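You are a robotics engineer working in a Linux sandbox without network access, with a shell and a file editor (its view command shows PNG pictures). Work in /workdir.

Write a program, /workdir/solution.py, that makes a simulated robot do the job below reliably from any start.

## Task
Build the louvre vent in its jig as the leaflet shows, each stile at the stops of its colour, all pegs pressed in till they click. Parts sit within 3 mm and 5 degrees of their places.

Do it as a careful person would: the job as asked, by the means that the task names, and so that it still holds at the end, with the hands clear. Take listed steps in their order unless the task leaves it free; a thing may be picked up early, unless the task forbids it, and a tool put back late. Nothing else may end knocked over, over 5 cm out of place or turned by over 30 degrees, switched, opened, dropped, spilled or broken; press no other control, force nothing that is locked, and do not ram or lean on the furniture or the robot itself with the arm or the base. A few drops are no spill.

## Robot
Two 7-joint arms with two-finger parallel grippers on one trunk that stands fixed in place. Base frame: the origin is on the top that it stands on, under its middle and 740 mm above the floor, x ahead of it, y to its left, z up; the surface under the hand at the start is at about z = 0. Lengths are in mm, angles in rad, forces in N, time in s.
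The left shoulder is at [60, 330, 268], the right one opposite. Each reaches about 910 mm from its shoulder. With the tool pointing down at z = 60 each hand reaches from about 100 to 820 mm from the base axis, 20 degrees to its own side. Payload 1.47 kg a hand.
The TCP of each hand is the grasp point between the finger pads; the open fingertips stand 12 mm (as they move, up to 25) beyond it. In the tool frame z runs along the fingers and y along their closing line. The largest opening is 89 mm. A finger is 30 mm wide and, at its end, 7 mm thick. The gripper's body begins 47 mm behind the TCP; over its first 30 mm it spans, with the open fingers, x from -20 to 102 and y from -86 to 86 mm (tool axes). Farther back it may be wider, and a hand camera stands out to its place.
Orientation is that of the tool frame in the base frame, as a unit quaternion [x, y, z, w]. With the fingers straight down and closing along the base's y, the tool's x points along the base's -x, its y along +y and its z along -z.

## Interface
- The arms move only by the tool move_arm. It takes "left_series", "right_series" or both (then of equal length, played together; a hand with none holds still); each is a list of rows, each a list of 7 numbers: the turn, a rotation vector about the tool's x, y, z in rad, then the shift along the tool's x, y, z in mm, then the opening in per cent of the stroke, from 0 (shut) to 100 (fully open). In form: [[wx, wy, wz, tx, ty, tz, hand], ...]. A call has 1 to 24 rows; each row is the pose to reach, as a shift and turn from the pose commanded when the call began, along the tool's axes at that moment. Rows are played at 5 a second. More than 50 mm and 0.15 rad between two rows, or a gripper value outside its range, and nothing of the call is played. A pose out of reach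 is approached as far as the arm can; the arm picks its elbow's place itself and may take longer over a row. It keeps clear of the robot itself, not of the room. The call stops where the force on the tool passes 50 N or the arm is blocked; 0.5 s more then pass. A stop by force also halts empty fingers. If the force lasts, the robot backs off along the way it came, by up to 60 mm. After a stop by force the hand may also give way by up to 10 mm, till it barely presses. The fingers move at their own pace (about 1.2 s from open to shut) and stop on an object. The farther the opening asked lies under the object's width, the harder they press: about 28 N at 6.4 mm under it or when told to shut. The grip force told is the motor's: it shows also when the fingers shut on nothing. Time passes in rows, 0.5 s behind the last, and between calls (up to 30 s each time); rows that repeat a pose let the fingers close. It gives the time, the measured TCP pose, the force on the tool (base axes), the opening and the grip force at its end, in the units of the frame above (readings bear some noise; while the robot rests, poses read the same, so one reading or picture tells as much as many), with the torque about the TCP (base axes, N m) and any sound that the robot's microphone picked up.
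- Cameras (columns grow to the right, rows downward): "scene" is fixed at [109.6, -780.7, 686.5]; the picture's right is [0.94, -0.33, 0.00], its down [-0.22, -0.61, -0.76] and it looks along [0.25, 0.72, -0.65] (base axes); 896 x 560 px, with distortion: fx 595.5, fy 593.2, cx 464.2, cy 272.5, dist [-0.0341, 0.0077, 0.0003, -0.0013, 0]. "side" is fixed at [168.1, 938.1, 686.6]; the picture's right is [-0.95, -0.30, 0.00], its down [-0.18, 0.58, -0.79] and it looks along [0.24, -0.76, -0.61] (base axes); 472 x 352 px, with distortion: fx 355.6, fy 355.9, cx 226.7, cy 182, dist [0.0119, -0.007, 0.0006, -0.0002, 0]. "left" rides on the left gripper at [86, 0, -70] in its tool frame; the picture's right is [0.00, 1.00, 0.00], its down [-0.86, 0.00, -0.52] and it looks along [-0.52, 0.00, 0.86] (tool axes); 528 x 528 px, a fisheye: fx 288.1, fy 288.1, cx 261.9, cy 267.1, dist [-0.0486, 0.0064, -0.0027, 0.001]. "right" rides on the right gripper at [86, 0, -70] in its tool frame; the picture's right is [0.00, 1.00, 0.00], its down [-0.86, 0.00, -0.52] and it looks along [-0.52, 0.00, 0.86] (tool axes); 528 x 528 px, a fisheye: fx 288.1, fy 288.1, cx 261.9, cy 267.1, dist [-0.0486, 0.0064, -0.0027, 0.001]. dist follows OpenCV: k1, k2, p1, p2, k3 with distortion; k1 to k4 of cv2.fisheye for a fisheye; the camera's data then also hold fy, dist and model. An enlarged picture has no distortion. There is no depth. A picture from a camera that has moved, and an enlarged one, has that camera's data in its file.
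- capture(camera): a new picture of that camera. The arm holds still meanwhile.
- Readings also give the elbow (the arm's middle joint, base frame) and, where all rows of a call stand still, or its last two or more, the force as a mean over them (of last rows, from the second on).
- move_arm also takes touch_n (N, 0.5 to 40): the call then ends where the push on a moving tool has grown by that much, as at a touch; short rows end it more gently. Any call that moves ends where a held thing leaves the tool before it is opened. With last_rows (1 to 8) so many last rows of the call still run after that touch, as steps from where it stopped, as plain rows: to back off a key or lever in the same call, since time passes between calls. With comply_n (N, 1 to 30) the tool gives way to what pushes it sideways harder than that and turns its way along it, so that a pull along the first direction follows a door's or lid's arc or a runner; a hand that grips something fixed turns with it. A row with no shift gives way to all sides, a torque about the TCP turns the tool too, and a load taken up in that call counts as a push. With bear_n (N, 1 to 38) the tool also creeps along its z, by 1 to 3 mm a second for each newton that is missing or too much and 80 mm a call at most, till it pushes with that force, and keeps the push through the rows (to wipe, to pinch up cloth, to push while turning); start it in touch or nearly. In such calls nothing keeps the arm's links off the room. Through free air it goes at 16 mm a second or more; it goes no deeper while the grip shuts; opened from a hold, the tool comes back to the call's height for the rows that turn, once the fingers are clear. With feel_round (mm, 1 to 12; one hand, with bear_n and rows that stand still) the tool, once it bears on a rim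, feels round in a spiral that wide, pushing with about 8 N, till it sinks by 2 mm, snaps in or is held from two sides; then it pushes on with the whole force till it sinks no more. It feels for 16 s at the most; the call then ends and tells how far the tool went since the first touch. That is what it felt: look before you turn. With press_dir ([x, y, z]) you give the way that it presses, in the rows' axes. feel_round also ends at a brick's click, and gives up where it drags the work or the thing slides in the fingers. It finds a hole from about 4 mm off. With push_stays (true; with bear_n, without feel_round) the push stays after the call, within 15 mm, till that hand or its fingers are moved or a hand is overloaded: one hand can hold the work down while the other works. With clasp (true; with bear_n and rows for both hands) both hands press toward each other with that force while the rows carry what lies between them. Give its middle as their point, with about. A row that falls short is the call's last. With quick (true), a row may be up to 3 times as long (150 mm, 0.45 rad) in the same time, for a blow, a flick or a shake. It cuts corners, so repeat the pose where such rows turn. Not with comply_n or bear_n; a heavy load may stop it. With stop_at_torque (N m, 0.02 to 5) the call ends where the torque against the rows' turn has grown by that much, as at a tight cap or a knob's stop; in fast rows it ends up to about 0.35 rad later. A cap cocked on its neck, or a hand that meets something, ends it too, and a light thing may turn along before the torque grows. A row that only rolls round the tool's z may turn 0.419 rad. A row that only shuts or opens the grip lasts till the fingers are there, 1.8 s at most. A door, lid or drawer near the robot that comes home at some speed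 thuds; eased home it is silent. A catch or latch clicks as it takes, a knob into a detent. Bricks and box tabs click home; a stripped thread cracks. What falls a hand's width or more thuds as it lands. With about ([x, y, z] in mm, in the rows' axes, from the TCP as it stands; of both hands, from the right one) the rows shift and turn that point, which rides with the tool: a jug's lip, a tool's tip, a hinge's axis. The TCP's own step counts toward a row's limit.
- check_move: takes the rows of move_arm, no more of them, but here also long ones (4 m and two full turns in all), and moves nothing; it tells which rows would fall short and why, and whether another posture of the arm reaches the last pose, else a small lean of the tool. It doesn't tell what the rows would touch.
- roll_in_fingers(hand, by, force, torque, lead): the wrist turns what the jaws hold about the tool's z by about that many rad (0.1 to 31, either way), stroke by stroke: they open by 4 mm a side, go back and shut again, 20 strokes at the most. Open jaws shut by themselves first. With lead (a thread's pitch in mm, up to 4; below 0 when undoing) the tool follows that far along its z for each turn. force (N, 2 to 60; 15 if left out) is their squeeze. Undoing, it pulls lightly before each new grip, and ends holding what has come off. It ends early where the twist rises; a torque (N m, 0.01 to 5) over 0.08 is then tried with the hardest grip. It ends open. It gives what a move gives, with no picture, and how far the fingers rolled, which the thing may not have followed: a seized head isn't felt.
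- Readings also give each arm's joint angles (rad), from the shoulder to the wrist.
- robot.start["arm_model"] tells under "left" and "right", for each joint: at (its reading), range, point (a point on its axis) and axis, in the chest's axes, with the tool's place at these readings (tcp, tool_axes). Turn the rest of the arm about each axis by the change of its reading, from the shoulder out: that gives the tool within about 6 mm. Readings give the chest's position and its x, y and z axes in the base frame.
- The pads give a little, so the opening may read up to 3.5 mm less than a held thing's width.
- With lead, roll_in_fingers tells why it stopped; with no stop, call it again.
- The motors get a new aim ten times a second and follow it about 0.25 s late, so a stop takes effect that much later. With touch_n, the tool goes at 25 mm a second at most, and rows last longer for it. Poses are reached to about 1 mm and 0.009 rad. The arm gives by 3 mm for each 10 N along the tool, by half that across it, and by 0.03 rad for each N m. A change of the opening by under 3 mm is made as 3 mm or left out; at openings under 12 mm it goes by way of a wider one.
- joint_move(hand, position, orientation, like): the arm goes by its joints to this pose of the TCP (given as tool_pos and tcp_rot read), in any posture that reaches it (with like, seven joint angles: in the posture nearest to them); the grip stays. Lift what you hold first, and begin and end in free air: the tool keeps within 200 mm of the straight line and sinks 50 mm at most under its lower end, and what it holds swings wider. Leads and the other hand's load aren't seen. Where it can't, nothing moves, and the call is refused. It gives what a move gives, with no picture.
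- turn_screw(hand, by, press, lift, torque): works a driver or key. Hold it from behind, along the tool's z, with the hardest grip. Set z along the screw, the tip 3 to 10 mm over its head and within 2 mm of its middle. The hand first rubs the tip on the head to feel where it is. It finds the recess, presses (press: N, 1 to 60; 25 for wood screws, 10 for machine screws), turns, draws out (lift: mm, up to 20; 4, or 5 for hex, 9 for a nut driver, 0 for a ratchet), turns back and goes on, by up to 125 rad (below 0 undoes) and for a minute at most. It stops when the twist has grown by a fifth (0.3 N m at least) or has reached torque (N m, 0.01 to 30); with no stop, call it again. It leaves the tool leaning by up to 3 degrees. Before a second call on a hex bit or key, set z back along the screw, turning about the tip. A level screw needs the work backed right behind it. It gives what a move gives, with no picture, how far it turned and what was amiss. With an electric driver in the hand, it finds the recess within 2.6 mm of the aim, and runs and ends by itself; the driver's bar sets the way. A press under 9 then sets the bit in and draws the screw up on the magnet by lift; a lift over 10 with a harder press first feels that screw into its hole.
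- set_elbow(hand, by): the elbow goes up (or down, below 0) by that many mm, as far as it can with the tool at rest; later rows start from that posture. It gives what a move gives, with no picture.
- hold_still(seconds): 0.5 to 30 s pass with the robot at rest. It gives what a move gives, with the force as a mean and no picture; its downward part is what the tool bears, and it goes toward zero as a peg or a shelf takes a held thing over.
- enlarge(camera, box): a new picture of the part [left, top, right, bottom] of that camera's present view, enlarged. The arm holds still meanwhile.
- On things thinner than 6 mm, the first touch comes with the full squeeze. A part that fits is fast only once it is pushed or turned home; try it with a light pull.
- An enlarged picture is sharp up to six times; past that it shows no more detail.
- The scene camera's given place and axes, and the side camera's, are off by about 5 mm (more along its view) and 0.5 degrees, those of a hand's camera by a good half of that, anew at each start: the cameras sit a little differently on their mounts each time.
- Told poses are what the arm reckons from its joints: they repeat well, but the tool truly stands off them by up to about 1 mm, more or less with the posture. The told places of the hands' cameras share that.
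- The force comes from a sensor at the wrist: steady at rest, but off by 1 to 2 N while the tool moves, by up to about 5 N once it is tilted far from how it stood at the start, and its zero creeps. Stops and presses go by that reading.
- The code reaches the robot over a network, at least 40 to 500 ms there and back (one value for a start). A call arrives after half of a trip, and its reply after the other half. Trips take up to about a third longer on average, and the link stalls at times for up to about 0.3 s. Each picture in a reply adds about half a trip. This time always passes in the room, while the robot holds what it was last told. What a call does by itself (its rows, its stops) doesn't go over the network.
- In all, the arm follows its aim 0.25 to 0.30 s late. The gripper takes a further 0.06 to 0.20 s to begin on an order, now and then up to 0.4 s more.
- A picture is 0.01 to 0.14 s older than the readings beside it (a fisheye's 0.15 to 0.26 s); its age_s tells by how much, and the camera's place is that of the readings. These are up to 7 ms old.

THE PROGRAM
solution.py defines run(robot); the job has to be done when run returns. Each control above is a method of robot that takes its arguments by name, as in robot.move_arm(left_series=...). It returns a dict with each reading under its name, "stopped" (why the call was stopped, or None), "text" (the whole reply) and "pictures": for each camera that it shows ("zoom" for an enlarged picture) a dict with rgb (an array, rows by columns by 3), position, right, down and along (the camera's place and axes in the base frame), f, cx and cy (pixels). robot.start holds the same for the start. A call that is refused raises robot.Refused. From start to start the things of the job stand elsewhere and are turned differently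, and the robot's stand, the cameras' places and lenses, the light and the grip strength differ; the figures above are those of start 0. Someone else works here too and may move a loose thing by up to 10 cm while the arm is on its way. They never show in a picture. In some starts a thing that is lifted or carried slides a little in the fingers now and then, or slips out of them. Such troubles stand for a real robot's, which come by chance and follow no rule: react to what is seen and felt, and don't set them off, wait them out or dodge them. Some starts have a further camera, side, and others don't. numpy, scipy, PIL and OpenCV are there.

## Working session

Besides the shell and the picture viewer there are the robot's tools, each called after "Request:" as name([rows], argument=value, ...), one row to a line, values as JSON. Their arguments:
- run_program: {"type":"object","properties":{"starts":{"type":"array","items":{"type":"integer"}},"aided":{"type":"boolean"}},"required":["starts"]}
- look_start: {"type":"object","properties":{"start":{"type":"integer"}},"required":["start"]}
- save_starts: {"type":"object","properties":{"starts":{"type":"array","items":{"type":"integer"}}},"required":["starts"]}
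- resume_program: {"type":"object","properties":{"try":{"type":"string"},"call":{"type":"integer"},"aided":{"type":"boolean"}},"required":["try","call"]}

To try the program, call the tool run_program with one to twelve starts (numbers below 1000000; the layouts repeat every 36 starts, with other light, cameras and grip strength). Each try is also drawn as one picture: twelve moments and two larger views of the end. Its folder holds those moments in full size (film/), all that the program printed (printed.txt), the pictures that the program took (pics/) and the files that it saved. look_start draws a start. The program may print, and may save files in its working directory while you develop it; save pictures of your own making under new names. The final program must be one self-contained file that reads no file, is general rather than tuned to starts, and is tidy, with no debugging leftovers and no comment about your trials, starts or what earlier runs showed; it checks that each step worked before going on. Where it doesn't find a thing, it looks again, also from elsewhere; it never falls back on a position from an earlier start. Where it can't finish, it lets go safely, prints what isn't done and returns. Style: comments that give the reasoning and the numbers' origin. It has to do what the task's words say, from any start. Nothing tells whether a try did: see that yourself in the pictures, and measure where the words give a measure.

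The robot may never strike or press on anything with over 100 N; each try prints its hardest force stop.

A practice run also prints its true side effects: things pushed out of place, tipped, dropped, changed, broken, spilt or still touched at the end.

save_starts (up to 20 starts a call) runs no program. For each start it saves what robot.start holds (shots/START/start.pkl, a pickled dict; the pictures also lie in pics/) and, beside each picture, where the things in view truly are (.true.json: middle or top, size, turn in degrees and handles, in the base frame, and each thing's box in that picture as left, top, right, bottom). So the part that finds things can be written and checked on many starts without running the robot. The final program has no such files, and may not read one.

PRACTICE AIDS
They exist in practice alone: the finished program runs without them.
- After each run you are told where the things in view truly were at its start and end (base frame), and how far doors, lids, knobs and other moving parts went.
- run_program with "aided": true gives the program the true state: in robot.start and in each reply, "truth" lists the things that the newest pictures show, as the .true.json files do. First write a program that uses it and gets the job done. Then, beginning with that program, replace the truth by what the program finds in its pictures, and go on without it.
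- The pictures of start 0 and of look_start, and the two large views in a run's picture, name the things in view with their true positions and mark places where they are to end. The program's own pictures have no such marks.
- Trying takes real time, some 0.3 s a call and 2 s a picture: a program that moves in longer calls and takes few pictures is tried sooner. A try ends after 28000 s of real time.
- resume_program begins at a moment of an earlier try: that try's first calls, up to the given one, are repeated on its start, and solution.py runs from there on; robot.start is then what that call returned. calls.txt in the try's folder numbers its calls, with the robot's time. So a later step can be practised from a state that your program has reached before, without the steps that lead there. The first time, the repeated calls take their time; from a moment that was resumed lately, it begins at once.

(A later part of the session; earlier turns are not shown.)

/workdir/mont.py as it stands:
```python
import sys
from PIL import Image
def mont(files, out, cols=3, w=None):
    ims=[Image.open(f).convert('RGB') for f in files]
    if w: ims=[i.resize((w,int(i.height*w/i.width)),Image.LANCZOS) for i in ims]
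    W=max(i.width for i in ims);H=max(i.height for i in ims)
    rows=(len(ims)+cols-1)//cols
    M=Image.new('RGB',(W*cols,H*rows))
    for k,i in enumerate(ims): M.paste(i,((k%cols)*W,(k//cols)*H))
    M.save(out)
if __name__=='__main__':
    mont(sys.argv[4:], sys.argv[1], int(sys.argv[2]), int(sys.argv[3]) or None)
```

```bash
cd /workdir && sed -n 1,300p src/f_bench.py
```

```text
# ---------------------------------------------------------------------------------------------
# The bench: what stands on it, and how a hand gets about without touching it
# ---------------------------------------------------------------------------------------------

class Thing:
    def __init__(self, shape, place, fixed=False):
        self.shape, self.place = shape, place
        self.fixed = fixed      # part of the room, or already in its place in the vent
        self.clicked = False
        self.views = []         # of a thing that rests at an unknown height and tilt: where it was found

    @property
    def middle(self):
        return apply(self.place, self.shape.middle)

    @property
    def top(self):
        """The level of the face that is up; at its middle, if the thing is tilted."""
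        return self.middle[2] + ((self.shape.body(1e4) - self.shape.middle) @ upward(self.place)).max()

    @property
    def standing(self):
        return self.place[2, 2] > 0.9

    @property
    def faces(self):
        """The faces by which a long part can be lifted, the most upward first. A slat that
        stands or slants may be in a slot or in its grooves, and only comes out by its edge."""
        if self.shape is SLAT and self.place[2, 2] > 0.6:
            return [EZ]
        faces = sorted((EY, -EY, EZ, -EZ), key=lambda face: -self.place[2, :3] @ face)
        return [face for face in faces if self.place[2, :3] @ face > 0.45]

    def solids(self, grow=0.0):
        return self.shape.solids(self.place, grow)


# How a thing can rest: its pose but for x, y and yaw, the height of its top, and the share of its
# edges that a true find shows (look-alikes stay below it).
Rest = namedtuple("Rest", "pose top share")
RESTS = {
    RED_STILE: [Rest(np.eye(4), 40, 0.6)],
    BLUE_STILE: [Rest(np.eye(4), 40, 0.6)],
    RAIL: [Rest(np.eye(4), 40, 0.62)],
    SLAT: [Rest(shift(z=30), 52, 0.55)],
    BLOCK: [Rest(np.eye(4), BLOCK_TOP, 0.6)],
    BEAD: [Rest(np.eye(4), 12, 0.65)],
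    CORNER_PEG: [Rest(shift(z=5) @ turn(EY, np.pi / 2) @ shift(z=-27), 5, 0.68)],
    BUTTON_PEG: [Rest(shift(7, 0, 7.85) @ turn(EY, np.radians(79)) @ shift(z=-26), 6, 0.52),    # on tip and head
                 Rest(shift(7, 0, 8) @ turn(EY, np.pi / 2) @ shift(z=-26), 8, 0.52)],           # on its head's side
}


def rolled(shape, half_height, quarters):
    return Rest(shift(z=half_height) @ turn(EX, quarters * np.pi / 2) @ shift(z=-shape.middle[2]), 2 * half_height, 0.58)


FALLEN = {shape: rests[:1] for shape, rests in RESTS.items()}       # how it can rest after a fall
FALLEN[SLAT] = [rolled(SLAT, 4, 1), Rest(shift(z=18), 40, 0.58)]
FALLEN[RAIL] += [rolled(RAIL, 15, 1), rolled(RAIL, 20, 2)]
for stile in (RED_STILE, BLUE_STILE):
    FALLEN[stile] += [rolled(stile, 16, 1), rolled(stile, 16, -1), rolled(stile, 20, 2)]
for peg in (CORNER_PEG, BUTTON_PEG):        # one that slips out upright may land on its flat tip
    FALLEN[peg].append(Rest(np.eye(4), peg.length, 0.58))
LEVELS = (0, PLATE, 24, 38, FRAME_TOP, FRAME_TOP + 12)      # tops that a part may fall on
SURE = 0.8      # the mark of a fallen thing that is plainly seen; look-alikes stay well below it
KIT = {RED_STILE: 1, BLUE_STILE: 1, RAIL: 2, SLAT: 5, BLOCK: 1, BEAD: 2, CORNER_PEG: 4, BUTTON_PEG: 4}


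def in_axes_of(place, turns, shifts):
    """A spread that is given about and along the bench's axes, in the axes of a thing."""
    mix = place[:3, :3].T ** 2
    return np.sqrt(np.r_[mix @ np.square(turns), mix @ np.square(shifts)])


class Bench:
    def __init__(self, robot):
        self.both = [Arm(robot, side) for side in ("right", "left")]
        self.arms = self.both           # those that can work at the jig
        self.back = np.inf              # the hands keep in front of this x
        self.active = None
        self.things = []

    def all(self, shape, fixed=None):
        return [thing for thing in self.things if thing.shape is shape and fixed in (None, thing.fixed)]

    def solids(self, *but, seen=np.eye(4)):
        """The boxes of all things but some, for what they hide. seen is where the jig appears."""
        return [(seen @ middle, half) for thing in self.things if thing not in but and thing.shape is not POST
                for middle, half in thing.solids(-0.25)]

    # ----- Getting about

    def room(self, tool, gap, but=None, load=()):
        """How far the hand, and the boxes that it carries, stay from all other things."""
        boxes = [*hand_boxes(gap), *load]
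        middles = np.array([(tool @ middle)[:3, 3] for middle, _ in boxes])
        spans = np.array([np.abs((tool @ middle)[:3, :3]) @ half for middle, half in boxes])
        heights = (middles - spans)[:, 2]
        if heights[:4].min() < -1:      # the fingers may come down to the bench itself, within its error
            return heights.min()
        room = min(60, heights[4:].min(), self.back - (middles + spans)[:, 0].max())
        for thing in self.things:
            if thing is not but and np.linalg.norm(thing.place[:3, 3] - tool[:3, 3]) < thing.shape.radius + 330:
                centre = apply(inv(tool), thing.place[:3, 3])[None]
                near = [one for one in (load if thing.shape is POST else boxes)
                        if distances(centre, [one])[0] < thing.shape.radius + room]
                if near:
                    room = min(room, distances(apply(inv(tool) @ thing.place, thing.shape.skin), near).min())
                if near and room < 12:      # a finger's corner may point between the skin's points
                    room = min(room, distances(apply(tool, finger_corners(gap)), thing.solids()).min())
        return room

    def peg_routes(self, arm, goal, load):
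        """A peg that slips out must neither fall between the slats nor roll far. So it is carried
        round the vent, not over it, and as low as things allow."""
        def tip(tool):
            return (tool @ inv(arm.grip))[:3, 3]

        parts, lines = np.linspace(0, 1, 20), []
        ring = [(x, y) for x in (-140, 140) for y in (-165, 165, tip(goal)[1])]
        for vias in itertools.chain(*(itertools.permutations(ring, count) for count in range(3))):
            corners = np.array([tip(arm.aimed)[:2], *vias, tip(goal)[:2]])
            marks = np.r_[0, np.cumsum(np.linalg.norm(np.diff(corners, axis=0), axis=1))]
            line = np.array([np.interp(parts * marks[-1], marks, values) for values in corners.T]).T
            over_vent = ramp((np.abs(line) - (107, 132)).max(1), 25, -25).mean()
            lines.append((marks[-1] * (1 + 6 * over_vent), len(lines), line))
        turning = [arm.blend(arm.aimed, goal, part) for part in parts]
        for _, _, line in sorted(lines)[:3]:
            level = [pose((*spot, 0) - tip(tool)) @ tool for spot, tool in zip(line, turning)]
            heights = [next((z for z in range(25, 200, 15) if self.room(shift(z=z) @ tool, arm.gap, arm.load, load) >= 20),
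                            np.inf) for tool in level]
            if max(heights) < np.inf:
                way = [shift(z=z) @ tool for z, tool in zip(ndimage.maximum_filter1d(heights, 3), level)]
                if max(map(arm.strain, way)) < np.inf:
                    yield way + [goal]

    def routes(self, arm, goal, gap):
        """Ways up, across and down: first the low ones that keep 25 mm from everything, then the freest."""
        load = arm.load.shape.solids(inv(arm.grip)) if arm.load else ()
        start, tight = arm.aimed, []
        if apart(start, goal) < 12 and angle_apart(start, goal) < 0.1:
            yield [goal]
        if arm.load and isinstance(arm.load.shape, Peg):
            yield from self.peg_routes(arm, goal, load)
        for height, round_about in itertools.product((110, 140, 170, 230, 340), (False, True)):
            way = [shift(z=max(0, height - end[2, 3])) @ end for end in (start, goal)]
            if round_about:
                way.insert(1, arm.detour(*way))
            steps = arm.between(way, 35, 0.3)[:-1]
            room = min([self.room(tool, gap, arm.load, load) for tool in steps], default=60)
            cramped = any(arm.cramp(tool) > 0 for tool in steps)
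            way = [tool for tool in way if apart(tool, start) > 1 and apart(tool, goal) > 1] + [goal]
            if room >= 25 and not cramped:
                yield way
            else:
                tight.append((min(room, 25) - 10 * cramped, -len(tight), way))
        tight.sort(reverse=True)
        yield from (way for room, _, way in tight if room >= min(8, tight[0][0]))

    def travel(self, arm, goal, opening=None):
        self.use(arm)
        for _ in range(3):
            routes = self.routes(arm, goal, max(arm.gap, opening or 0))
            first = next(routes)
            way = next(filter(arm.can_follow, itertools.chain([first], routes)), first)
            arm.sweep(*way, goal, opening=opening)      # the last pose twice, to come to rest
            arm.raise_elbow()
            if apart(arm.tool, goal) < 2.5 and angle_apart(arm.tool, goal) < 0.03:
                return
        raise Trouble(f"the {arm.side} hand fell short of its aim")

    def park(self, arm):
        """Out to the arm's own side, 330 mm up: higher than the leaflets, clear of the other arm."""
        bearing = 1.0 if arm.side == "left" else -1.0
        goal = inv(arm.origin) @ flat(*arm.told_shoulder[:2], 330, bearing) @ shift(330) @ HALF_TURN @ DOWN
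        for _ in range(3):
            if apart(arm.tool, goal) > 20:
                routes = self.routes(arm, goal, arm.gap)
                first = next(routes)
                arm.sweep(*next(filter(arm.can_follow, itertools.chain([first], routes)), first))
                arm.raise_elbow()

    def use(self, arm):
        """One arm works at a time."""
        if arm is not self.active:
            for other in self.both:
                if other is not arm:
                    self.park(other)
            self.active = arm

    def view_pose(self, arm, point, distance, yaw, slant):
        """The camera looks at the point from that far, slant rad off the plumb line."""
        tool = turn(EZ, yaw) @ turn(EY, np.arctan2(-arm.camera[0, 2], arm.camera[2, 2]) - slant) @ DOWN
        return pose(point - distance * (tool @ arm.camera)[:3, 2] - (tool @ arm.camera)[:3, 3]) @ tool

    def look_over(self, point, height):
        """Bring a camera over a point, or as near to that as a hand gets. Returns its arm, or None."""
        options = []
        for arm, yaw, back in itertools.product(self.arms, np.arange(12) * np.pi / 6, (0, 70, 140, 210)):
            spot = point[:2] + back * unit(arm.shoulder[:2] + (380, 0) - point[:2])
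            # The hand hides what lies far toward the fingers, so the point is kept 12 degrees
            # from the camera's plumb line.
            tool = flat(*spot, height + CAMERA_AT[2], yaw) @ shift(CAMERA_AT[0] - 0.2 * height) @ DOWN
            cost = arm.strain(tool) + back / 25 + 2.5 * (arm is not self.active) + angle_apart(arm.tool, tool) / 4
            options.append((cost, len(options), arm, tool))
        for cost, _, arm, tool in sorted(options):
            if cost < np.inf and self.room(tool, FULL_GAP) > 25:
                self.use(arm)
                if arm.reaches([tool]):
                    with contextlib.suppress(Trouble):      # a view from short of it will do
                        self.travel(arm, tool, FULL_GAP)
                    return arm
        return None

    # ----- The jig, and each camera's calibration on it

    def jig_views(self):
        """The pictures from the start, then new ones from high up, near and far from each shoulder."""
        for arm in self.arms:
            yield arm.first_view
        for arm, (x, y) in itertools.product(self.arms, ((340, -200), (340, 100), (480, -100))):
            side = 1 if arm.side == "left" else -1
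            self.travel(arm, flat(*(arm.shoulder[:2] + (x, y * side)), 380, np.pi) @ DOWN, FULL_GAP)
            yield arm.look()

    def find_jig(self):
        """From here on, all poses are in the jig's frame."""
        for view in self.jig_views():
            plan = Plan(view, view.eye + 100 * view.frame[:3, 2], 420, PLATE, 2.0)
            for guess in itertools.islice(plan.search(JIG, np.eye(4), 0.04), 2):
                guess = max(guess, guess @ HALF_TURN, key=lambda place: plan.looks_like(JIG, place, np.mean))
                place, share = fit([view], JIG, guess, [0.005, 0.005, 0.04, 5, 5, 4], 5)
                if share > 0.55 and plan.looks_like(JIG, place, np.mean) > 0.3:
                    origin = flat(*place[:2, 3], 0, yaw_of(place))
                    for arm in self.arms:
                        arm.origin = origin
                    feet = [(0, 0)] + [arm.told_shoulder[:2] for arm in self.arms]
                    self.things = [Thing(JIG, np.eye(4), True)]
                    self.things += [Thing(POST, inv(origin) @ shift(*foot), True) for foot in feet]
                    return
        raise Trouble("the jig was not found")

    def find_leaflet(self):
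        """It is the one tall thing near the work. Until it is found, the hands stay above it."""
        for spot in ((60, 0), (100, -150), (100, 150)):
            arm = self.look_over(np.array(spot, float), 420)
            if arm is None:
                continue
            view = arm.look()
            plan = Plan(view, (150, spot[1]), 400, 0, 3.0)
            for guess in itertools.islice(plan.search(LEAFLET, np.eye(4), 0.03), 3):
                place, share = fit([view], LEAFLET, guess, [0.002, 0.03, 0.04, 20, 20, 1], 18)
                if share > 0.78:
                    self.things.append(Thing(LEAFLET, place, True))
                    self.back = place[0, 3] + LEAFLET_FOOT      # a wall stands somewhere behind it
                    return
        raise Trouble("the leaflet was not found")

    def calibrate(self, arm):
        """The camera's true place on the hand, and the jig's in this arm's reckoning.

        The jig is measured from several sides and slants. Only the right camera place makes all
        these measurements agree. False if the arm does not get to enough of these views.
        """
        outward = np.arctan2(*-arm.shoulder[1::-1]) + np.pi
        cameras, jigs = [], []
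        for twist, slant in ((1.7, 0.15), (1.7, 0.85), (0, 0.55), (0, 0.1), (-1.7, 0.15), (-1.7, 0.85)):
            tools = [self.view_pose(arm, PLATE * EZ + np.r_[out * unit(-arm.shoulder[:2]), 0], 270, outward + twist, slant)
                     for out in (0, 50, -50, 100)]
            tool = min(tools, key=arm.strain)
            if arm.strain(tool) == np.inf or self.room(tool, FULL_GAP) < 25:
                continue
            self.use(arm)
            if not arm.reaches([tool]):
                continue
            self.travel(arm, tool, FULL_GAP)
            view, others = arm.look(), self.solids(*self.all(JIG))
            place, _ = fit([view], JIG, np.eye(4), [0.02] * 3 + [8] * 3, 10, others)
            place, share = fit([view], JIG, place, [0.02] * 3 + [8] * 3, 2, others)
            if share > 0.45:
                cameras.append(view.told)
                jigs.append(inv(view.frame) @ place)
        if len(jigs) < 4:
            return False

        def misses(twelve):
            mount, origin = from_six(twelve[:6]), arm.origin @ from_six(twelve[6:])
            errors = [to_six(inv(origin) @ camera @ mount @ jig) / ([0.002] * 3 + [0.4] * 3)
                      for camera, jig in zip(cameras, jigs)]
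            return np.concatenate([*errors, twelve[:6] / ([0.006] * 3 + [4] * 3)])

        twelve = np.zeros(12)
        for loss in ("soft_l1", "cauchy"):      # the second all but ignores a view that was misread
            twelve = optimize.least_squares(misses, twelve, x_scale=([0.01] * 3 + [1] * 3) * 2, loss=loss, f_scale=2).x
        arm.mount, arm.origin = from_six(twelve[:6]), arm.origin @ from_six(twelve[6:])
        note("calib", arm.side, len(jigs), twelve[:3] * 1000, twelve[3:6], twelve[6:9] * 1000, twelve[9:], np.abs(misses(np.r_[twelve[:6], np.zeros(6)]))[:-6].reshape(-1, 6).max(1))
        return True
```

```bash
cd /workdir && sed -n 300,570p src/f_bench.py
```

```text
    # ----- The loose parts

    def guesses_for(self, view, thing):
        """Poses near a resting thing's own to start fits from, since a fit may catch a wrong edge."""
        shape = thing.shape
        if not isinstance(shape, Peg):
            return [thing.place @ shift(x, y) for x, y in ((0, 0), (0, 3.5), (0, -3.5), (6, 0), (-6, 0), (0, 7), (0, -7))]
        if thing.standing or thing.views:
            return [thing.place @ shift(x, y) for x, y in itertools.product((0, 2.5, -2.5), repeat=2)]
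        # A lying peg rolls, and its shadow is as dark as itself: it is searched for anew.
        plan, middle = Plan(view, thing.middle, 1.1 * shape.length, thing.middle[2], 0.6), shift(z=shape.length / 2)
        finds = []
        for rest in RESTS[shape]:
            places = itertools.islice(plan.search(shape, rest.pose, 0.07), 4)
            finds += [place @ middle for place in places if apart(place @ middle, thing.place @ middle) < 15][:1]
        if shape is CORNER_PEG:     # its two ends look much alike
            finds += [place @ turn(EX, np.pi) for place in finds]
        return [place @ shift(y=aside) @ turn(EX, swing) @ inv(middle)
                for aside in (0, 1.3, -1.3, 2.6, -2.6) for swing in (0, 0.08, -0.08) for place in finds] or [thing.place]

    def measure(self, view, thing, reach, widely=False, but=None):
        """Fit a resting thing anew. Returns its pose and the share of its edges that were found."""
        spin = min(0.1, reach / thing.shape.radius)
        in_hole = isinstance(thing.shape, Peg) and thing.standing
        tilt, rise = (0.1, 6) if thing.views else (0.05, 2) if in_hole else (0.01, 1)
        spread = in_axes_of(thing.place, (tilt, tilt, spin), (reach, reach, rise))
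        if thing.shape is SLAT and thing.standing and not thing.views:
            spread[[0, 1, 5]] = 0.06, 0, 1.5        # its slot in the rack lets it lean, but holds it level
        guesses = self.guesses_for(view, thing) if widely else [thing.place]
        views = [view] + [other for other in thing.views if other is not view]
        return best_fit(views, thing.shape, guesses, spread, reach, self.solids(thing, but))

    def overlaps(self, shape, place, depth=1.5):
        """The things that this one would be sunk into, with its skin or with its very core."""
        skin, core = apply(place, shape.skin), np.array([middle[:3, 3] for middle, _ in shape.solids(place)])
        return [thing for thing in self.things if (thing.shape, shape) != (RACK, SLAT)
                and ((distances(skin, thing.solids()) < -depth).mean() > 0.03 or distances(core, thing.solids()).min() < -1)]

    def look_at(self, arm, thing):
        if isinstance(thing.shape, Peg):
            return arm.look(apply(thing.place, thing.shape.body(1e4) * 1.3))
        return arm.look()

    def search(self, arm, view, shape, centre, radius):
        """Add to the known things what the view shows of this shape."""
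        small = isinstance(shape, Peg)
        for rest in RESTS[shape]:
            plan, known = Plan(view, centre, radius, rest.top, 1.25 if small else 2.0), self.solids()
            guesses = (Thing(shape, guess) for guess in plan.search(shape, rest.pose, 0.13 if small else 0.04))
            guesses = (thing for thing in itertools.islice(guesses, 60)
                       if not hidden(np.array([[*thing.middle[:2], rest.top]]), view.eye, known)[0])
            finds = []
            for thing in itertools.islice(guesses, KIT[shape] + 4):
                thing.place, share = self.measure(view, thing, 2.0 if small else 5.0)
                looks = plan.looks_like(shape, thing.place)
                in_sight = view.sees(apply(thing.place, shape.skin)).mean()
                note("cand", shape.name, thing.middle, share, looks, in_sight) if share > 0.4 and looks > 0.1 else 0
                if share > (0.42 if small else rest.share) and looks > 0.25 and in_sight > 0.85 and thing.middle[0] < self.back:
                    finds.append((share + looks / 4, len(finds), thing))
            for _, _, thing in sorted(finds, reverse=True):
                if len(self.all(shape)) == KIT[shape] or self.overlaps(shape, thing.place):
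                    continue
                if small:
                    # A peg is only some 30 pixels long, and shadows pass for one. Enlarged, they don't.
                    close = self.look_at(arm, thing)
                    thing.place, share = self.measure(close, thing, 1.5, widely=True)
                    note("close", thing.middle, share)
                    show(close, [thing], "close")
                    if share < rest.share or self.overlaps(shape, thing.place):
                        continue
                self.things.append(thing)

    def fallen_guesses(self, view, shape, centre):
        """The likeliest poses for each way in which the shape can rest, at each level."""
        small, known = isinstance(shape, Peg), [(middle, half + 2) for middle, half in self.solids()]
        for rest, level in itertools.product(FALLEN[shape], LEVELS):
            plan = Plan(view, centre, 150 + shape.radius, level + rest.top, 1.25 if small else 2.0)
            places = itertools.islice(plan.search(shape, shift(z=level) @ rest.pose, 0.13 if small else 0.04), 30)
            yield from itertools.islice((place for place in places if not hidden(
                np.array([[*apply(place, shape.middle)[:2], plan.z + 3]]), view.eye, known)[0]),
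                1 + KIT[shape] - len(self.all(shape)))

    def settle(self, thing):
        """Fit a long thing to all its views: one view leaves open how high it lies and how it is
        tilted. So it is lifted and swung about its top, again and again while that helps."""
        share, others = 0.0, self.solids()
        rolls = (0.4, 0.8) if thing.shape is SLAT else (0.4,)
        for _ in range(4):
            ray, along = unit(thing.middle - thing.views[-1].eye), thing.place[:3, 0]
            top = pose((*thing.middle[:2], thing.top))
            swings = [0.15 * np.cross(EZ, along), *np.outer(rolls, along)]
            guesses = [pose(far * ray) @ top @ turn(swing) @ inv(top) @ thing.place
                       for swing in [0 * along, *swings, *np.negative(swings)] for far in (0, 9, -9)]
            spread = in_axes_of(thing.place, (0.2, 0.2, 0.06), (6, 6, 10))
            thing.place = best_fit(thing.views, thing.shape, guesses, spread, 6.0, others)[0]
            before, (thing.place, share) = share, fit(thing.views, thing.shape, thing.place, spread, 3.0, others)
            if not max(before + 0.03, 0.3) < share < 0.75:
                break

    def known_edges(self, view):
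        """The edges of all known things in a view: their points, pixels, tangents, and how well they show."""
        edges = [(np.zeros((0, 3)), np.zeros((0, 2)), np.zeros((0, 2)), np.zeros(0))]
        for thing in self.things:
            points, pixels, tangents, scale, _ = drawn_edges(view, thing.shape, thing.place, self.solids(thing))
            edges.append((apply(thing.place, points), pixels, tangents, edge_marks(view, pixels, tangents, scale)))
        return [np.concatenate(column) for column in zip(*edges)]

    def own_share(self, view, thing, known):
        """The share of a find's edges that show. Edges that belong to known things count for
        little. Those that show where it should hide them count against it, as do ends out of sight."""
        points, known_pixels, known_tangents, known_marks = known
        _, pixels, tangents, scale, lengthwise = drawn_edges(view, thing.shape, thing.place, self.solids(thing))
        marks = edge_marks(view, pixels, tangents, np.maximum(0.25 * scale, 1.0))
        ways = (known_pixels - pixels[:, None]) / scale[:, None, None]
        along, across = (np.abs(np.einsum("ikc,ic->ik", ways, axis)) for axis in (tangents, tangents[:, ::-1] * (1, -1)))
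        borrowed = ((across < 1.3) & (along < 2.5) & (np.abs(tangents @ known_tangents.T) > 0.97)).any(1)
        through = known_marks[hidden(points, view.eye, thing.solids(-1.5))]
        share = share_of(np.where(borrowed, np.minimum(marks, 0.35), marks), lengthwise)
        share *= 1 - 0.4 * overshoot(view, thing.shape, thing.place, self.solids(thing))
        unseen = 1 - view.sees(apply(thing.place, thing.shape.body(1e4))).mean()
        return share - 0.6 * np.maximum(through - 0.3, 0).sum() / (len(through) + 8) - 0.4 * unseen

    def search_fallen(self, arm, views, shape, centre, hints):
        """What may have come to rest anywhere near centre, on its side or on other things, each
        with a mark. hints are poses in a seat or a slot that it may have dropped into."""
        small, view, rough = isinstance(shape, Peg), views[-1], []
        known = [self.known_edges(one) for one in views]
        hints = [hint for hint in hints if view.sees(hint[None, :3, 3])[0]]
        for guess in hints + list(self.fallen_guesses(view, shape, centre)):
            thing = Thing(shape, guess)
            thing.views = [view]
            thing.place, share = self.measure(view, thing, 2.0 if small else 6.0)
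            if share > 0.25 and self.could_rest(thing, hints, 12):
                rough.append((self.own_share(view, thing, known[-1]) + self.colour_mark(view, thing) / 3, len(rough), thing))
        finds, tried = [], []
        for _, _, thing in sorted(rough, reverse=True):
            corners = apply(thing.place, shape.body(1e4))
            if len(tried) == 8 or any(np.linalg.norm(corners[:, None] - other, axis=2).min(1).max() < 5 for other in tried):
                continue
            tried.append(corners)
            if small:
                thing.views = [self.look_at(arm, thing)]
                thing.place, _ = self.measure(thing.views[0], thing, 1.5, widely=True)
                share = self.own_share(thing.views[0], thing, self.known_edges(thing.views[0]))
            else:
                thing.views = list(views)
                self.settle(thing)
                share = np.mean([self.own_share(one, thing, edges) for one, edges in zip(views, known)])
            looks = self.colour_mark(view, thing)
            note("fallen", shape.name, to_six(thing.place), share, looks, self.could_rest(thing, hints, 3.5), self.would_topple(thing))
            if share > 0.35 and looks > 0.2 and self.could_rest(thing, hints, 3.5):
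                finds.append((share + looks / 5 - 0.15 * self.would_topple(thing), thing))
        return finds

    def colour_mark(self, view, thing):
        if isinstance(thing.shape, Peg) and thing.standing:
            return 0.5      # its colours do not show from above
        plan = Plan(view, thing.middle, thing.shape.radius + 40, thing.top, 1.25 if isinstance(thing.shape, Peg) else 2.0)
        # Only its tag tells one stile from the other, so none of its colours may be amiss.
        return plan.looks_like(thing.shape, thing.place, min if thing.standing and not thing.shape.symmetric else np.mean)

    def could_rest(self, thing, hints, slack):
        """Whether the thing is borne by something and sunk into nothing, within slack mm."""
        points, sunk = apply(thing.place, thing.shape.skin), self.overlaps(thing.shape, thing.place, slack)
        if any(apart(thing.place, hint) < 8 and abs(thing.place[:3, 2] @ hint[:3, 2]) > 0.97 for hint in hints):
            # Holes and grooves are not left out of the boxes, so a part in its seat overlaps them.
            return not any(other.shape is thing.shape for other in sunk)
        lowest = points[:, 2].min()
        return not sunk and lowest > -slack and min(lowest, distances(points, self.solids()).min()) < slack

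    def would_topple(self, thing):
        """Whether the thing's middle lies clearly outside the points that may bear it."""
        points = apply(thing.place, thing.shape.skin)
        heights = np.minimum(points[:, 2], distances(points, self.solids(thing)))
        feet = points[heights < max(heights.min(), 0) + 3.5, :2].astype(np.float32)
        return cv2.pointPolygonTest(cv2.convexHull(feet), thing.middle[:2].tolist(), True) < -4

    def search_block(self):
        """Which pegs stand in the block's holes."""
        for block in self.all(BLOCK):
            arm = self.look_over(block.middle, 210)
            view = arm.look(np.vstack([apply(shift(z=z) @ block.place, BLOCK.body(1e4)) for z in (0, 38)]))
            block.place = max((self.measure(view, Thing(BLOCK, block.place @ spin), 4.0, but=block) for spin in (np.eye(4), HALF_TURN)),
                              key=lambda result: result[1])[0]
            top = np.median(view.brightness(apply(block.place, [(x, 0, BLOCK_TOP) for x in BLOCK_HOLES])))
            for x, y in itertools.product(BLOCK_HOLES, (18, -18)):
                foot = block.place @ shift(x, y, BLOCK_FLOOR)
                # A pale peg fills its hole with light; a black one shows by its outline.
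                light = np.median(view.brightness(apply(foot, lattice(box(-2, 2, -2, 2, 12, 12), 2)))) / top
                share = fit([view], BUTTON_PEG, foot, [0.03, 0.03, 0, 0.7, 0.7, 0.7], 1.5, block.solids(-0.25))[1]
                shape = CORNER_PEG if y > 0 and light > 0.45 else BUTTON_PEG if share > 0.5 else None
                note("hole", x, y, light, share)
                if shape in self.missing(KIT) and self.overlaps(shape, foot) in ([], [block]):
                    self.things.append(Thing(shape, foot))

    def missing(self, shapes):
        return [shape for shape in shapes if len(self.all(shape)) < KIT[shape]]

    def survey(self, shapes, near, height, looks):
        """Look over a point, then over the bench round it, until nothing of these shapes is missing."""
        grid = np.array(list(itertools.product((-120, 60, 240), (-440, -250, 0, 250, 440))), float)
        near = np.array(near[:2], float)
        spots = sorted((spot for spot in grid if np.linalg.norm(spot - near) > 60),
                       key=lambda spot: np.linalg.norm(spot - near))
        for spot in [near, *spots][:looks]:
            if not self.missing(shapes):
                break
            arm = self.look_over(spot, height)
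            view = arm and arm.look()
            for shape in self.missing(shapes) if arm else ():
                self.search(arm, view, shape, spot, 1.1 * height)

    def find_again(self, lost, hints):
        """Look for a thing that was moved or fell: from above its last place, then from round about."""
        shape, count, small = lost.shape, len(self.all(lost.shape)), isinstance(lost.shape, Peg)
        if small and lost.standing and distances(lost.place[None, :3, 3], [
                one for block in self.all(BLOCK) for one in block.solids()])[0] < 0:
            # It stood in the block, which may have been moved with all that stands in it.
            self.things = [thing for thing in self.things if thing.shape is not BLOCK
                           and (thing.fixed or not isinstance(thing.shape, Peg) or not thing.standing)]
            self.survey([BLOCK], lost.middle, 300, 5)
            self.search_block()
        views, finds = [], []
        for aside in ((-60, 50), (20, -30), (-70, -110), (70, 110), (-130, 60), (90, -120)):
            if len(self.all(shape)) > count or any(mark > SURE for mark, _ in finds):
                break
            centre = max([(0.6, lost), *finds], key=lambda find: find[0])[1].middle
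            arm = self.look_over(centre[:2] + aside, 270)
            if not arm:
                continue
            view = arm.look()
            views = [*views[-1:], view]
            # Whatever moved this thing may have moved its neighbours.
            for thing in [thing for thing in self.things if not thing.fixed and apart(thing.place, lost.place) < 160]:
                if (not (isinstance(thing.shape, Peg) and thing.standing) and thing.shape is not BLOCK
                        and view.sees(apply(thing.place, thing.shape.skin)).all()
                        and not self.confirm(arm, thing, 3.0, widely=not isinstance(thing.shape, Peg), view=view)):
                    self.things.remove(thing)
                    count -= thing.shape is shape
            for other in self.missing(KIT):
                if other is not shape or small:
                    self.search(arm, view, other, lost.middle, 300)
            # A long part's height takes two views to tell; a peg's shows by its size when enlarged.
            if len(self.all(shape)) <= count and (len(views) > 1 or small):
                finds += self.search_fallen(arm, views, shape, centre, hints)
        if small and len(self.all(shape)) <= count and not any(mark > SURE for mark, _ in finds):
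            self.survey([shape], lost.middle, 300, 16)      # it may have rolled a long way
        for mark, thing in sorted(finds, key=lambda find: -find[0]):
            # More than one is missing where the rack was moved; then all of them show equally well.
            if (shape in self.missing(KIT) and (mark > SURE or len(self.all(shape)) <= count)
                    and not any(other.shape is shape for other in self.overlaps(shape, thing.place))):
                self.things.append(thing)
                show(thing.views[-1], [thing], "fallen")

    def confirm(self, arm, thing, reach, widely=False, view=None, least=0.5):
        """Measure a resting thing from where the hand is. False if it is not there any more."""
        if view is None or isinstance(thing.shape, Peg):
            view = self.look_at(arm, thing)
        place, share = self.measure(view, thing, reach, widely)
        if thing.views:     # they help to place it, but only the new view tells that it is still there
            share = fit([view], thing.shape, place, np.zeros(6), reach, self.solids(thing))[1]
        note("confirm", thing.shape.name, arm.side, share, to_six(inv(thing.place) @ place))
        show(view, [Thing(thing.shape, place)], "take")
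        # A pale peg hardly stands out from its block, nor a fallen part from the vent.
        if share > min(least, 0.3 if thing.shape is CORNER_PEG and thing.standing else 0.4 if thing.views else 1):
            thing.place = place
            return True
        return False
```

```bash
cd /workdir && cat src/e_arm.py src/h_run.py
```

```text
# ---------------------------------------------------------------------------------------------
# One arm. It takes and gives poses in the jig's frame, once it has been told where that is.
# ---------------------------------------------------------------------------------------------

class Arm:
    WRIST = 220.0       # the wrist lies about this far behind the TCP
    GIVE = np.array([0.15, 0.15, 0.3])      # mm for each newton, along the tool's axes

    def __init__(self, robot, side):
        self.robot, self.side = robot, side
        self.origin, self.mount = np.eye(4), np.eye(4)
        self.clicks = 0
        self.read(robot.start)
        self.aim, self.trust, self.opening = self.told, 1, self.gap
        chest = pose(robot.start["chest position"], np.array(robot.start["chest axes"]).T)
        model = robot.start["arm_model"][side]
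        self.told_shoulder = apply(chest, model["point"][1])
        self.told_neighbour = apply(chest, robot.start["arm_model"]["left" if side == "right" else "right"]["point"][1])
        self.sense = float(np.sign(model["axis"][0][2]))        # one arm is the other's mirror image
        picture = robot.start["pictures"][side]
        self.tint = bench_tint(picture["rgb"])
        self.first_view = self.view_of(picture)
        self.camera = inv(self.told) @ self.first_view.told
        self.load = self.grip = None        # the thing in the fingers, and the tool's pose in it
        self.width = 0.0                    # what the opening read when it was gripped
        self.taken_from = None

    def read(self, reply):
        def reading(name):
            return np.array(reply[f"{self.side}_{name}"], float)

        self.told = pose(reading("tool_pos"), Rotation.from_quat(reading("tcp_rot")).as_matrix())
        self.force, self.gap, self.elbow = reading("force"), float(reading("finger_gap")), reading("elbow")
        self.joints = reading("joint angles")
        self.stopped, self.fell_short = reply["stopped"], "out of reach" in reply["text"]
        self.clicks += any(sound in str(reply.get("heard")) for sound in ("snap", "click"))

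    @property
    def tool(self):
        return inv(self.origin) @ self.told

    @property
    def aimed(self):
        return inv(self.origin) @ self.aim

    @property
    def shoulder(self):
        return apply(inv(self.origin), self.told_shoulder)

    def posture(self, tool):
        """The tool's lean, its yaw, the last joint's twist, and the wrist as seen from the shoulder.

        The last joint ends where the camera points back at the shoulder, so the yaw is counted
        on from the opposite side: a way between two such yaws never passes that end.
        """
        fingers = tool[:3, 2]
        lean = unit(np.cross(-EZ, fingers)) * np.arccos(np.clip(-fingers[2], -1, 1))
        wrist = tool[:3, 3] - self.WRIST * fingers - self.shoulder
        outward = np.arctan2(wrist[1], wrist[0]) - np.pi
        twist = wrap(yaw_of(turn(-lean) @ tool @ DOWN) - outward)
        return lean, outward + twist, twist, wrist

    def cramp(self, tool):
        """By how many mm a pose lies too near the shoulder; below 0 if it does not.

        check_move finds an upright tool in reach from about 190 mm off the shoulder. But once the
        wrist's bending joint (by the arm's model, 247 mm behind the TCP and 76 mm aside) is within
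        168 mm of it, the elbow is bent to its end and swings far out. An arm that stands well to
        the jig's right has furniture there.
        """
        fingers = tool[:3, 2]
        behind = tool[:3, 3] - 247 * fingers - self.shoulder
        joint = behind - 76 * unit(behind - fingers * (fingers @ behind))
        folded = 168 - np.linalg.norm(np.maximum(joint, (-np.inf, -np.inf, 0)))
        return max(172 - np.hypot(*self.posture(tool)[3][:2]), folded if self.hemmed else -np.inf)

    @property
    def hemmed(self):
        return self.shoulder[1] < -200

    def strain(self, tool):
        """How awkward a pose is: 0 in the middle of the arm's ranges, infinite well outside."""
        _, _, twist, wrist = self.posture(tool)
        cramp, far = self.cramp(tool), np.linalg.norm(wrist)
        spot = apply(self.origin, wrist + self.shoulder)[:2]
        near = min(np.linalg.norm(spot - self.told_neighbour[:2]), np.linalg.norm(spot) + 70)
        # check_move finds an upright tool in reach up to about 710 mm off the shoulder. It keeps
        # the wrist some 200 mm from the other shoulder, and 130 from the pole between them.
        if cramp > 0 or far > 745 or abs(twist) > 2.9 or near < 200:
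            return np.inf
        return (max(0, 78 + cramp) / 30 + max(0, 38 + cramp) / 10 + max(0, far - 520) / 50
                + max(0, abs(twist) - 2) * 3 + abs(twist) / 10 + max(0, 290 - near) / 20)

    def blend(self, start, end, part):
        """The pose that part of the way (0 to 1) from start to end."""
        (lean0, yaw0), (lean1, yaw1) = self.posture(start)[:2], self.posture(end)[:2]
        return (pose(start[:3, 3] + part * (end[:3, 3] - start[:3, 3])) @ turn(lean0 + part * (lean1 - lean0))
                @ turn(EZ, yaw0 + part * (yaw1 - yaw0)) @ DOWN)

    def between(self, poses, stride, swing):
        """Poses from the first to the last, by way of the others, at most stride mm and swing rad apart."""
        path = []
        for start, end in zip(poses, poses[1:]):
            (lean0, yaw0), (lean1, yaw1) = self.posture(start)[:2], self.posture(end)[:2]
            angle = np.hypot(np.linalg.norm(lean1 - lean0) * 1.3, yaw1 - yaw0)
            count = int(np.ceil(max(apart(start, end) / stride, angle / swing, 1)))
            path += [self.blend(start, end, (k + 1) / count) for k in range(count)]
        return path

    def rows(self, path):
        rows, last = [], np.zeros(3)
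        for tool in path:
            spin, way = np.split(to_six(inv(self.aimed) @ tool), 2)
            # Past half a turn a rotation vector flips, and the arm would read that as turning back.
            last = min(spin, spin - 2 * np.pi * unit(spin), key=lambda vector: np.linalg.norm(vector - last))
            rows.append([*last.tolist(), *way.tolist(), min(100.0, self.opening / FULL_GAP * 100)])
        return {self.side + "_series": rows}

    def detour(self, start, end):
        """Half way between two poses, but 380 mm from the shoulder: clear of the arm's own foot."""
        hub = self.blend(start, end, 0.5)
        out = hub[:2, 3] - self.shoulder[:2]
        return shift(*(380 * unit(out) - out)) @ hub

    def can_follow(self, poses):
        path = self.between([self.aimed, *poses], 2000, 1.2)
        try:
            return "fall short" not in self.robot.check_move(**self.rows(path))["text"]
        except self.robot.Refused:
            return False

    def reaches(self, poses):
        """Whether the arm gets to the first pose, straight or round about, and on through the others."""
        return self.can_follow(poses) or self.can_follow([self.detour(self.aimed, poses[0]), *poses])

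    def move(self, *poses, opening=None, stride=40.0, **how):
        """Go through the poses. False if a touch, a force or the end of its reach stopped the arm."""
        self.opening = self.opening if opening is None else float(opening)
        path = self.between([self.aimed, *poses], stride, 0.12)
        for first in range(0, len(path), 24):
            part = path[first:first + 24]
            self.read(self.robot.move_arm(**self.rows(part), **how))
            # Rows count from the last aim, which is not told. It is known as long as moves run
            # to their end; after a stop it is guessed from the pose and the force. Each pose
            # reached in free air then refines it: their mean evens out the joints' coarse steps.
            self.aim = self.origin @ part[-1]
            if self.stopped or "bear_n" in how:
                self.aim, self.trust = self.told @ shift(*(-self.GIVE * (self.force @ self.told[:3, :3]))), 0
            elif self.fell_short or (apart(self.aim, self.told) > 4 and np.linalg.norm(self.force) < 6):
                self.fell_short |= apart(self.aim, self.told) > 8
                self.aim, self.trust = self.told, 0
            elif np.linalg.norm(self.force) < 3 and not how:
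                self.trust = min(self.trust + 1, 6)
                self.aim = self.aim @ from_six(to_six(inv(self.aim) @ self.told) / self.trust)
            if self.load and self.gap < self.width - 3:
                raise Gone(f"the {self.load.shape.name} slipped out of the fingers")
            if self.stopped or self.fell_short:
                return False
        return True

    def set_gap(self, opening):
        self.move(self.aimed, opening=opening)

    def raise_elbow(self):
        """Turns of the tool drag the elbow aside and down, until joints come to their ends."""
        wrist = apply(self.told, (0, 0, -self.WRIST)) - self.told_shoulder
        elbow = self.elbow - self.told_shoulder
        if abs(unit(np.cross(EZ, wrist)) @ unit(elbow - unit(wrist) * (unit(wrist) @ elbow))) > (0.25 if self.hemmed else 0.35):
            self.read(self.robot.set_elbow(hand=self.side, by=250))

    def sweep(self, *poses, opening=None):
        """A long move. A swinging arm leaves its elbow behind, where it may meet the room, so
        the elbow is raised each time the wrist has gone about half a radian round the shoulder,
        and every few rows where room is short."""
        path, part = self.between([self.aimed, *poses], 40, 0.12), []
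        for tool in path:
            part.append(tool)
            start, end = self.posture(self.aimed)[3][:2], self.posture(tool)[3][:2]
            swung = np.linalg.norm(end - start) > 0.45 * np.linalg.norm(start)
            if tool is path[-1] or swung or (self.hemmed and len(part) >= (4 if self.cramp(tool) > -60 else 8)):
                before = self.aimed
                if not self.move(*part, opening=opening):
                    if self.stopped:
                        trouble = Trouble(f"the {self.side} hand was stopped on its way: {self.stopped}")
                        self.move(before)
                        self.raise_elbow()
                        raise trouble
                    return
                self.raise_elbow()
                part = []

    @property
    def wound(self):
        """The upper arm has rolled over. The joints then work near their ends."""
        return abs(self.joints[2]) > 2

    def unwind(self):
        """Bring the joints to the middle of their ranges, with the tool where it is, high up."""
        _, _, twist, wrist = self.posture(self.tool)
        like = [self.sense * float(np.arctan2(wrist[1], wrist[0])), 0, 0, 2.0, 0, 1.5, self.sense * float(twist)]
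        self.read(self.robot.joint_move(hand=self.side, position=self.told[:3, 3].tolist(), like=like,
                                        orientation=Rotation.from_matrix(self.told[:3, :3]).as_quat().tolist()))
        self.aim, self.trust = self.told, 0

    def view_of(self, picture):
        fingers = [(self.tool @ middle, half + 1.0) for middle, half in hand_boxes(self.gap)[:8]]
        return View(picture, inv(self.origin), self.mount, fingers, self.tint)

    def look(self, points=None):
        """A new picture; an enlarged one of the points, if some are given."""
        if points is None:
            return self.view_of(self.robot.capture(camera=self.side)["pictures"][self.side])
        pixels = self.first_view.project(apply(inv(self.tool @ self.camera), points))
        width = self.first_view.rgb.shape[1]
        half = np.clip(np.ptp(pixels, axis=0).max() / 2 + 15, width / 12, width / 3)
        middle = np.clip((pixels.min(0) + pixels.max(0)) / 2, half + 1, width - half - 1)
        frame = np.round(np.r_[middle - half, middle + half]).astype(int).tolist()
        return self.view_of(self.robot.enlarge(camera=self.side, box=frame)["pictures"]["zoom"])



def run(robot):
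    job = Job(robot)
    try:
        for name, step in job.steps():
            job.attempt(name, step)
        print("The vent is built.")
    except Stuck as trouble:
        print(f"Not done: '{name}' and all steps after it, because {trouble}.")
    finally:
        job.finish()
```

```bash
cd /workdir && ls runs/031_start45 | head -80 | tr '\n' ' '; echo; sed -n 1,93p src/a_head.py | cut -c1-170
```

```text
calls.txt film film.png log.txt lost26_880.pkl lost26_895.pkl notes.txt o0680_take.jpg o0682_take.jpg o0698_take.jpg o0700_take.jpg o0756_take.jpg o0758_take.jpg o0772_take.jpg o0774_take.jpg o0785_held.jpg o0797_freed.jpg o0807_take.jpg o0809_take.jpg o0819_held.jpg o0825_freed.jpg o0833_take.jpg o0835_take.jpg o0849_held.jpg o0867_freed.jpg o0877_take.jpg o0885_close.jpg o0890_take.jpg o0892_take.jpg o0900_close.jpg pics printed.txt solution.py state23_675.pkl state24_797.pkl state25_825.pkl state26_867.pkl truth.txt 
"""Builds the louvre vent in its jig."""
import contextlib
import functools
import itertools
from collections import Counter, namedtuple

import cv2
import numpy as np
from scipy import ndimage, optimize
from scipy.spatial.transform import Rotation

# ---------------------------------------------------------------------------------------------
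# Poses: 4 x 4 matrices in mm, in the base frame unless said otherwise
# ---------------------------------------------------------------------------------------------

EX, EY, EZ = np.eye(3)


def pose(position=(0, 0, 0), rotation=np.eye(3)):
    matrix = np.eye(4)
    matrix[:3, :3] = rotation
    matrix[:3, 3] = position
    return matrix


def shift(x=0.0, y=0.0, z=0.0):
    return pose((x, y, z))


def turn(axis, angle=1.0):
    return pose(rotation=cv2.Rodrigues(np.asarray(axis, float) * angle)[0])


def flat(x, y, z, yaw):
    return shift(x, y, z) @ turn(EZ, yaw)


def inv(matrix):
    return np.linalg.inv(matrix)


def apply(matrix, points):
    return np.asarray(points, float) @ matrix[:3, :3].T + matrix[:3, 3]


def rotvec(matrix):
    return Rotation.from_matrix(matrix[:3, :3]).as_rotvec()


def from_six(six):
    """The pose of a rotation vector and a shift, in the order of a row of move_arm."""
    return shift(*six[3:]) @ turn(six[:3])


def to_six(matrix):
    return np.r_[rotvec(matrix), matrix[:3, 3]]


def yaw_of(matrix):
    return np.arctan2(matrix[1, 0], matrix[0, 0])


def wrap(angle):
    return (angle + np.pi) % (2 * np.pi) - np.pi


def unit(vector):
    return vector / np.maximum(np.linalg.norm(vector, axis=-1, keepdims=True), 1e-9)


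def apart(a, b):
    return np.linalg.norm(a[:3, 3] - b[:3, 3])


def angle_apart(a, b):
    return np.linalg.norm(rotvec(inv(a) @ b))


DOWN = turn(EY, np.pi)          # the tool with its fingers down and its camera toward -x
HALF_TURN = turn(EZ, np.pi)


class Trouble(Exception):
    """A step did not work."""


class Stuck(Exception):
    """There is nothing left to try."""


class Gone(Trouble):
    """A thing was moved, or it fell. That is no fault of the arm or the grip that was chosen."""
```

```bash
cd /workdir && awk '/^\[(87[5-9]|88[0-1]|89[0-6])\]/' runs/031_start45/log.txt | cut -c1-260 | head -40; awk '/^\[(73[0-6])\]/' runs/031_start45/log.txt | cut -c1-260
```

```text
(no output)
```

```bash
cd /workdir && head -c 1500 runs/031_start45/log.txt; echo; echo ....; python3 mont.py /tmp/m.png 3 520 runs/031_start45/o0877_take.jpg runs/031_start45/o0885_close.jpg runs/031_start45/o0890_take.jpg runs/031_start45/o0892_take.jpg runs/031_start45/o0900_close.jpg runs/031_start45/o0867_freed.jpg
```

```text
676 check_move left {'left_series': 2} 1.8s every row is in reach
677 check_move left {'left_series': 5} 0.2s every row is in reach
678 check_move left {'left_series': 2} 0.2s every row is in reach
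679 move_arm left {'left_series': 7} 1.6s 883.5 [522.7 183.1  96.3] [-0.2  0.3  0. ] 25.5 [-0.03  0.25  0.35  2.15 -0.13  0.76 -0.57] None
680 enlarge None {'camera': 'left', 'box': [211, 206, 312, 308]} 0.6s
681 move_arm left {'left_series': 4, 'touch_n': 6} 4.6s 888.6 [522.6 183.8  26.8] [-0.1  0.4 -0.1] 25.5 [ 0.01  0.41  0.3   2.17 -0.22  0.6  -0.51] None
682 enlarge None {'camera': 'left', 'box': [203, 274, 318, 389]} 0.7s
683 move_arm left {'left_series': 1} 1.7s 890.2 [522.5 183.8  26.9] [-0.3  0.3  0.3] 15.6 [ 0.01  0.41  0.3   2.17 -0.22  0.6  -0.51] None {'left_mean force': [-0.25, 0.35, 0.08], 'right_mean force': [0.25, 0.04, 0.29]}
684 move_arm left {'left_series': 3} 1.7s 891.4 [522.7 184.4  61.9] [ 0.2  0.4 -0.1] 15.6 [-0.01  0.33  0.32  2.17 -0.17  0.68 -0.55] None
685 check_move left {'left_series': 21} 1.0s every row is in reach
686 move_arm left {'left_series': 24} 7.4s 897.6 [469.9 350.5  79.6] [0.  0.4 0. ] 15.6 [-0.08  0.06  0.03  2.45  0.    0.63  0.88] None
687 move_arm left {'left_series': 6} 2.8s 899.4 [441.1 386.9  79.3] [0.1 0.2 0.2] 15.6 [-0.12 -0.01 -0.03  2.54  0.    0.61  1.27] None
688 move_arm left {'left_series': 11} 4.1s 902.2 [397.9 427.   62. ] [ 0.1  0.3 -0.1] 15.6 [-0.18 -0.06 -0.1   2.67 -0.01  0.53  1.89] None
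689 move_arm left {'left_series
....
```

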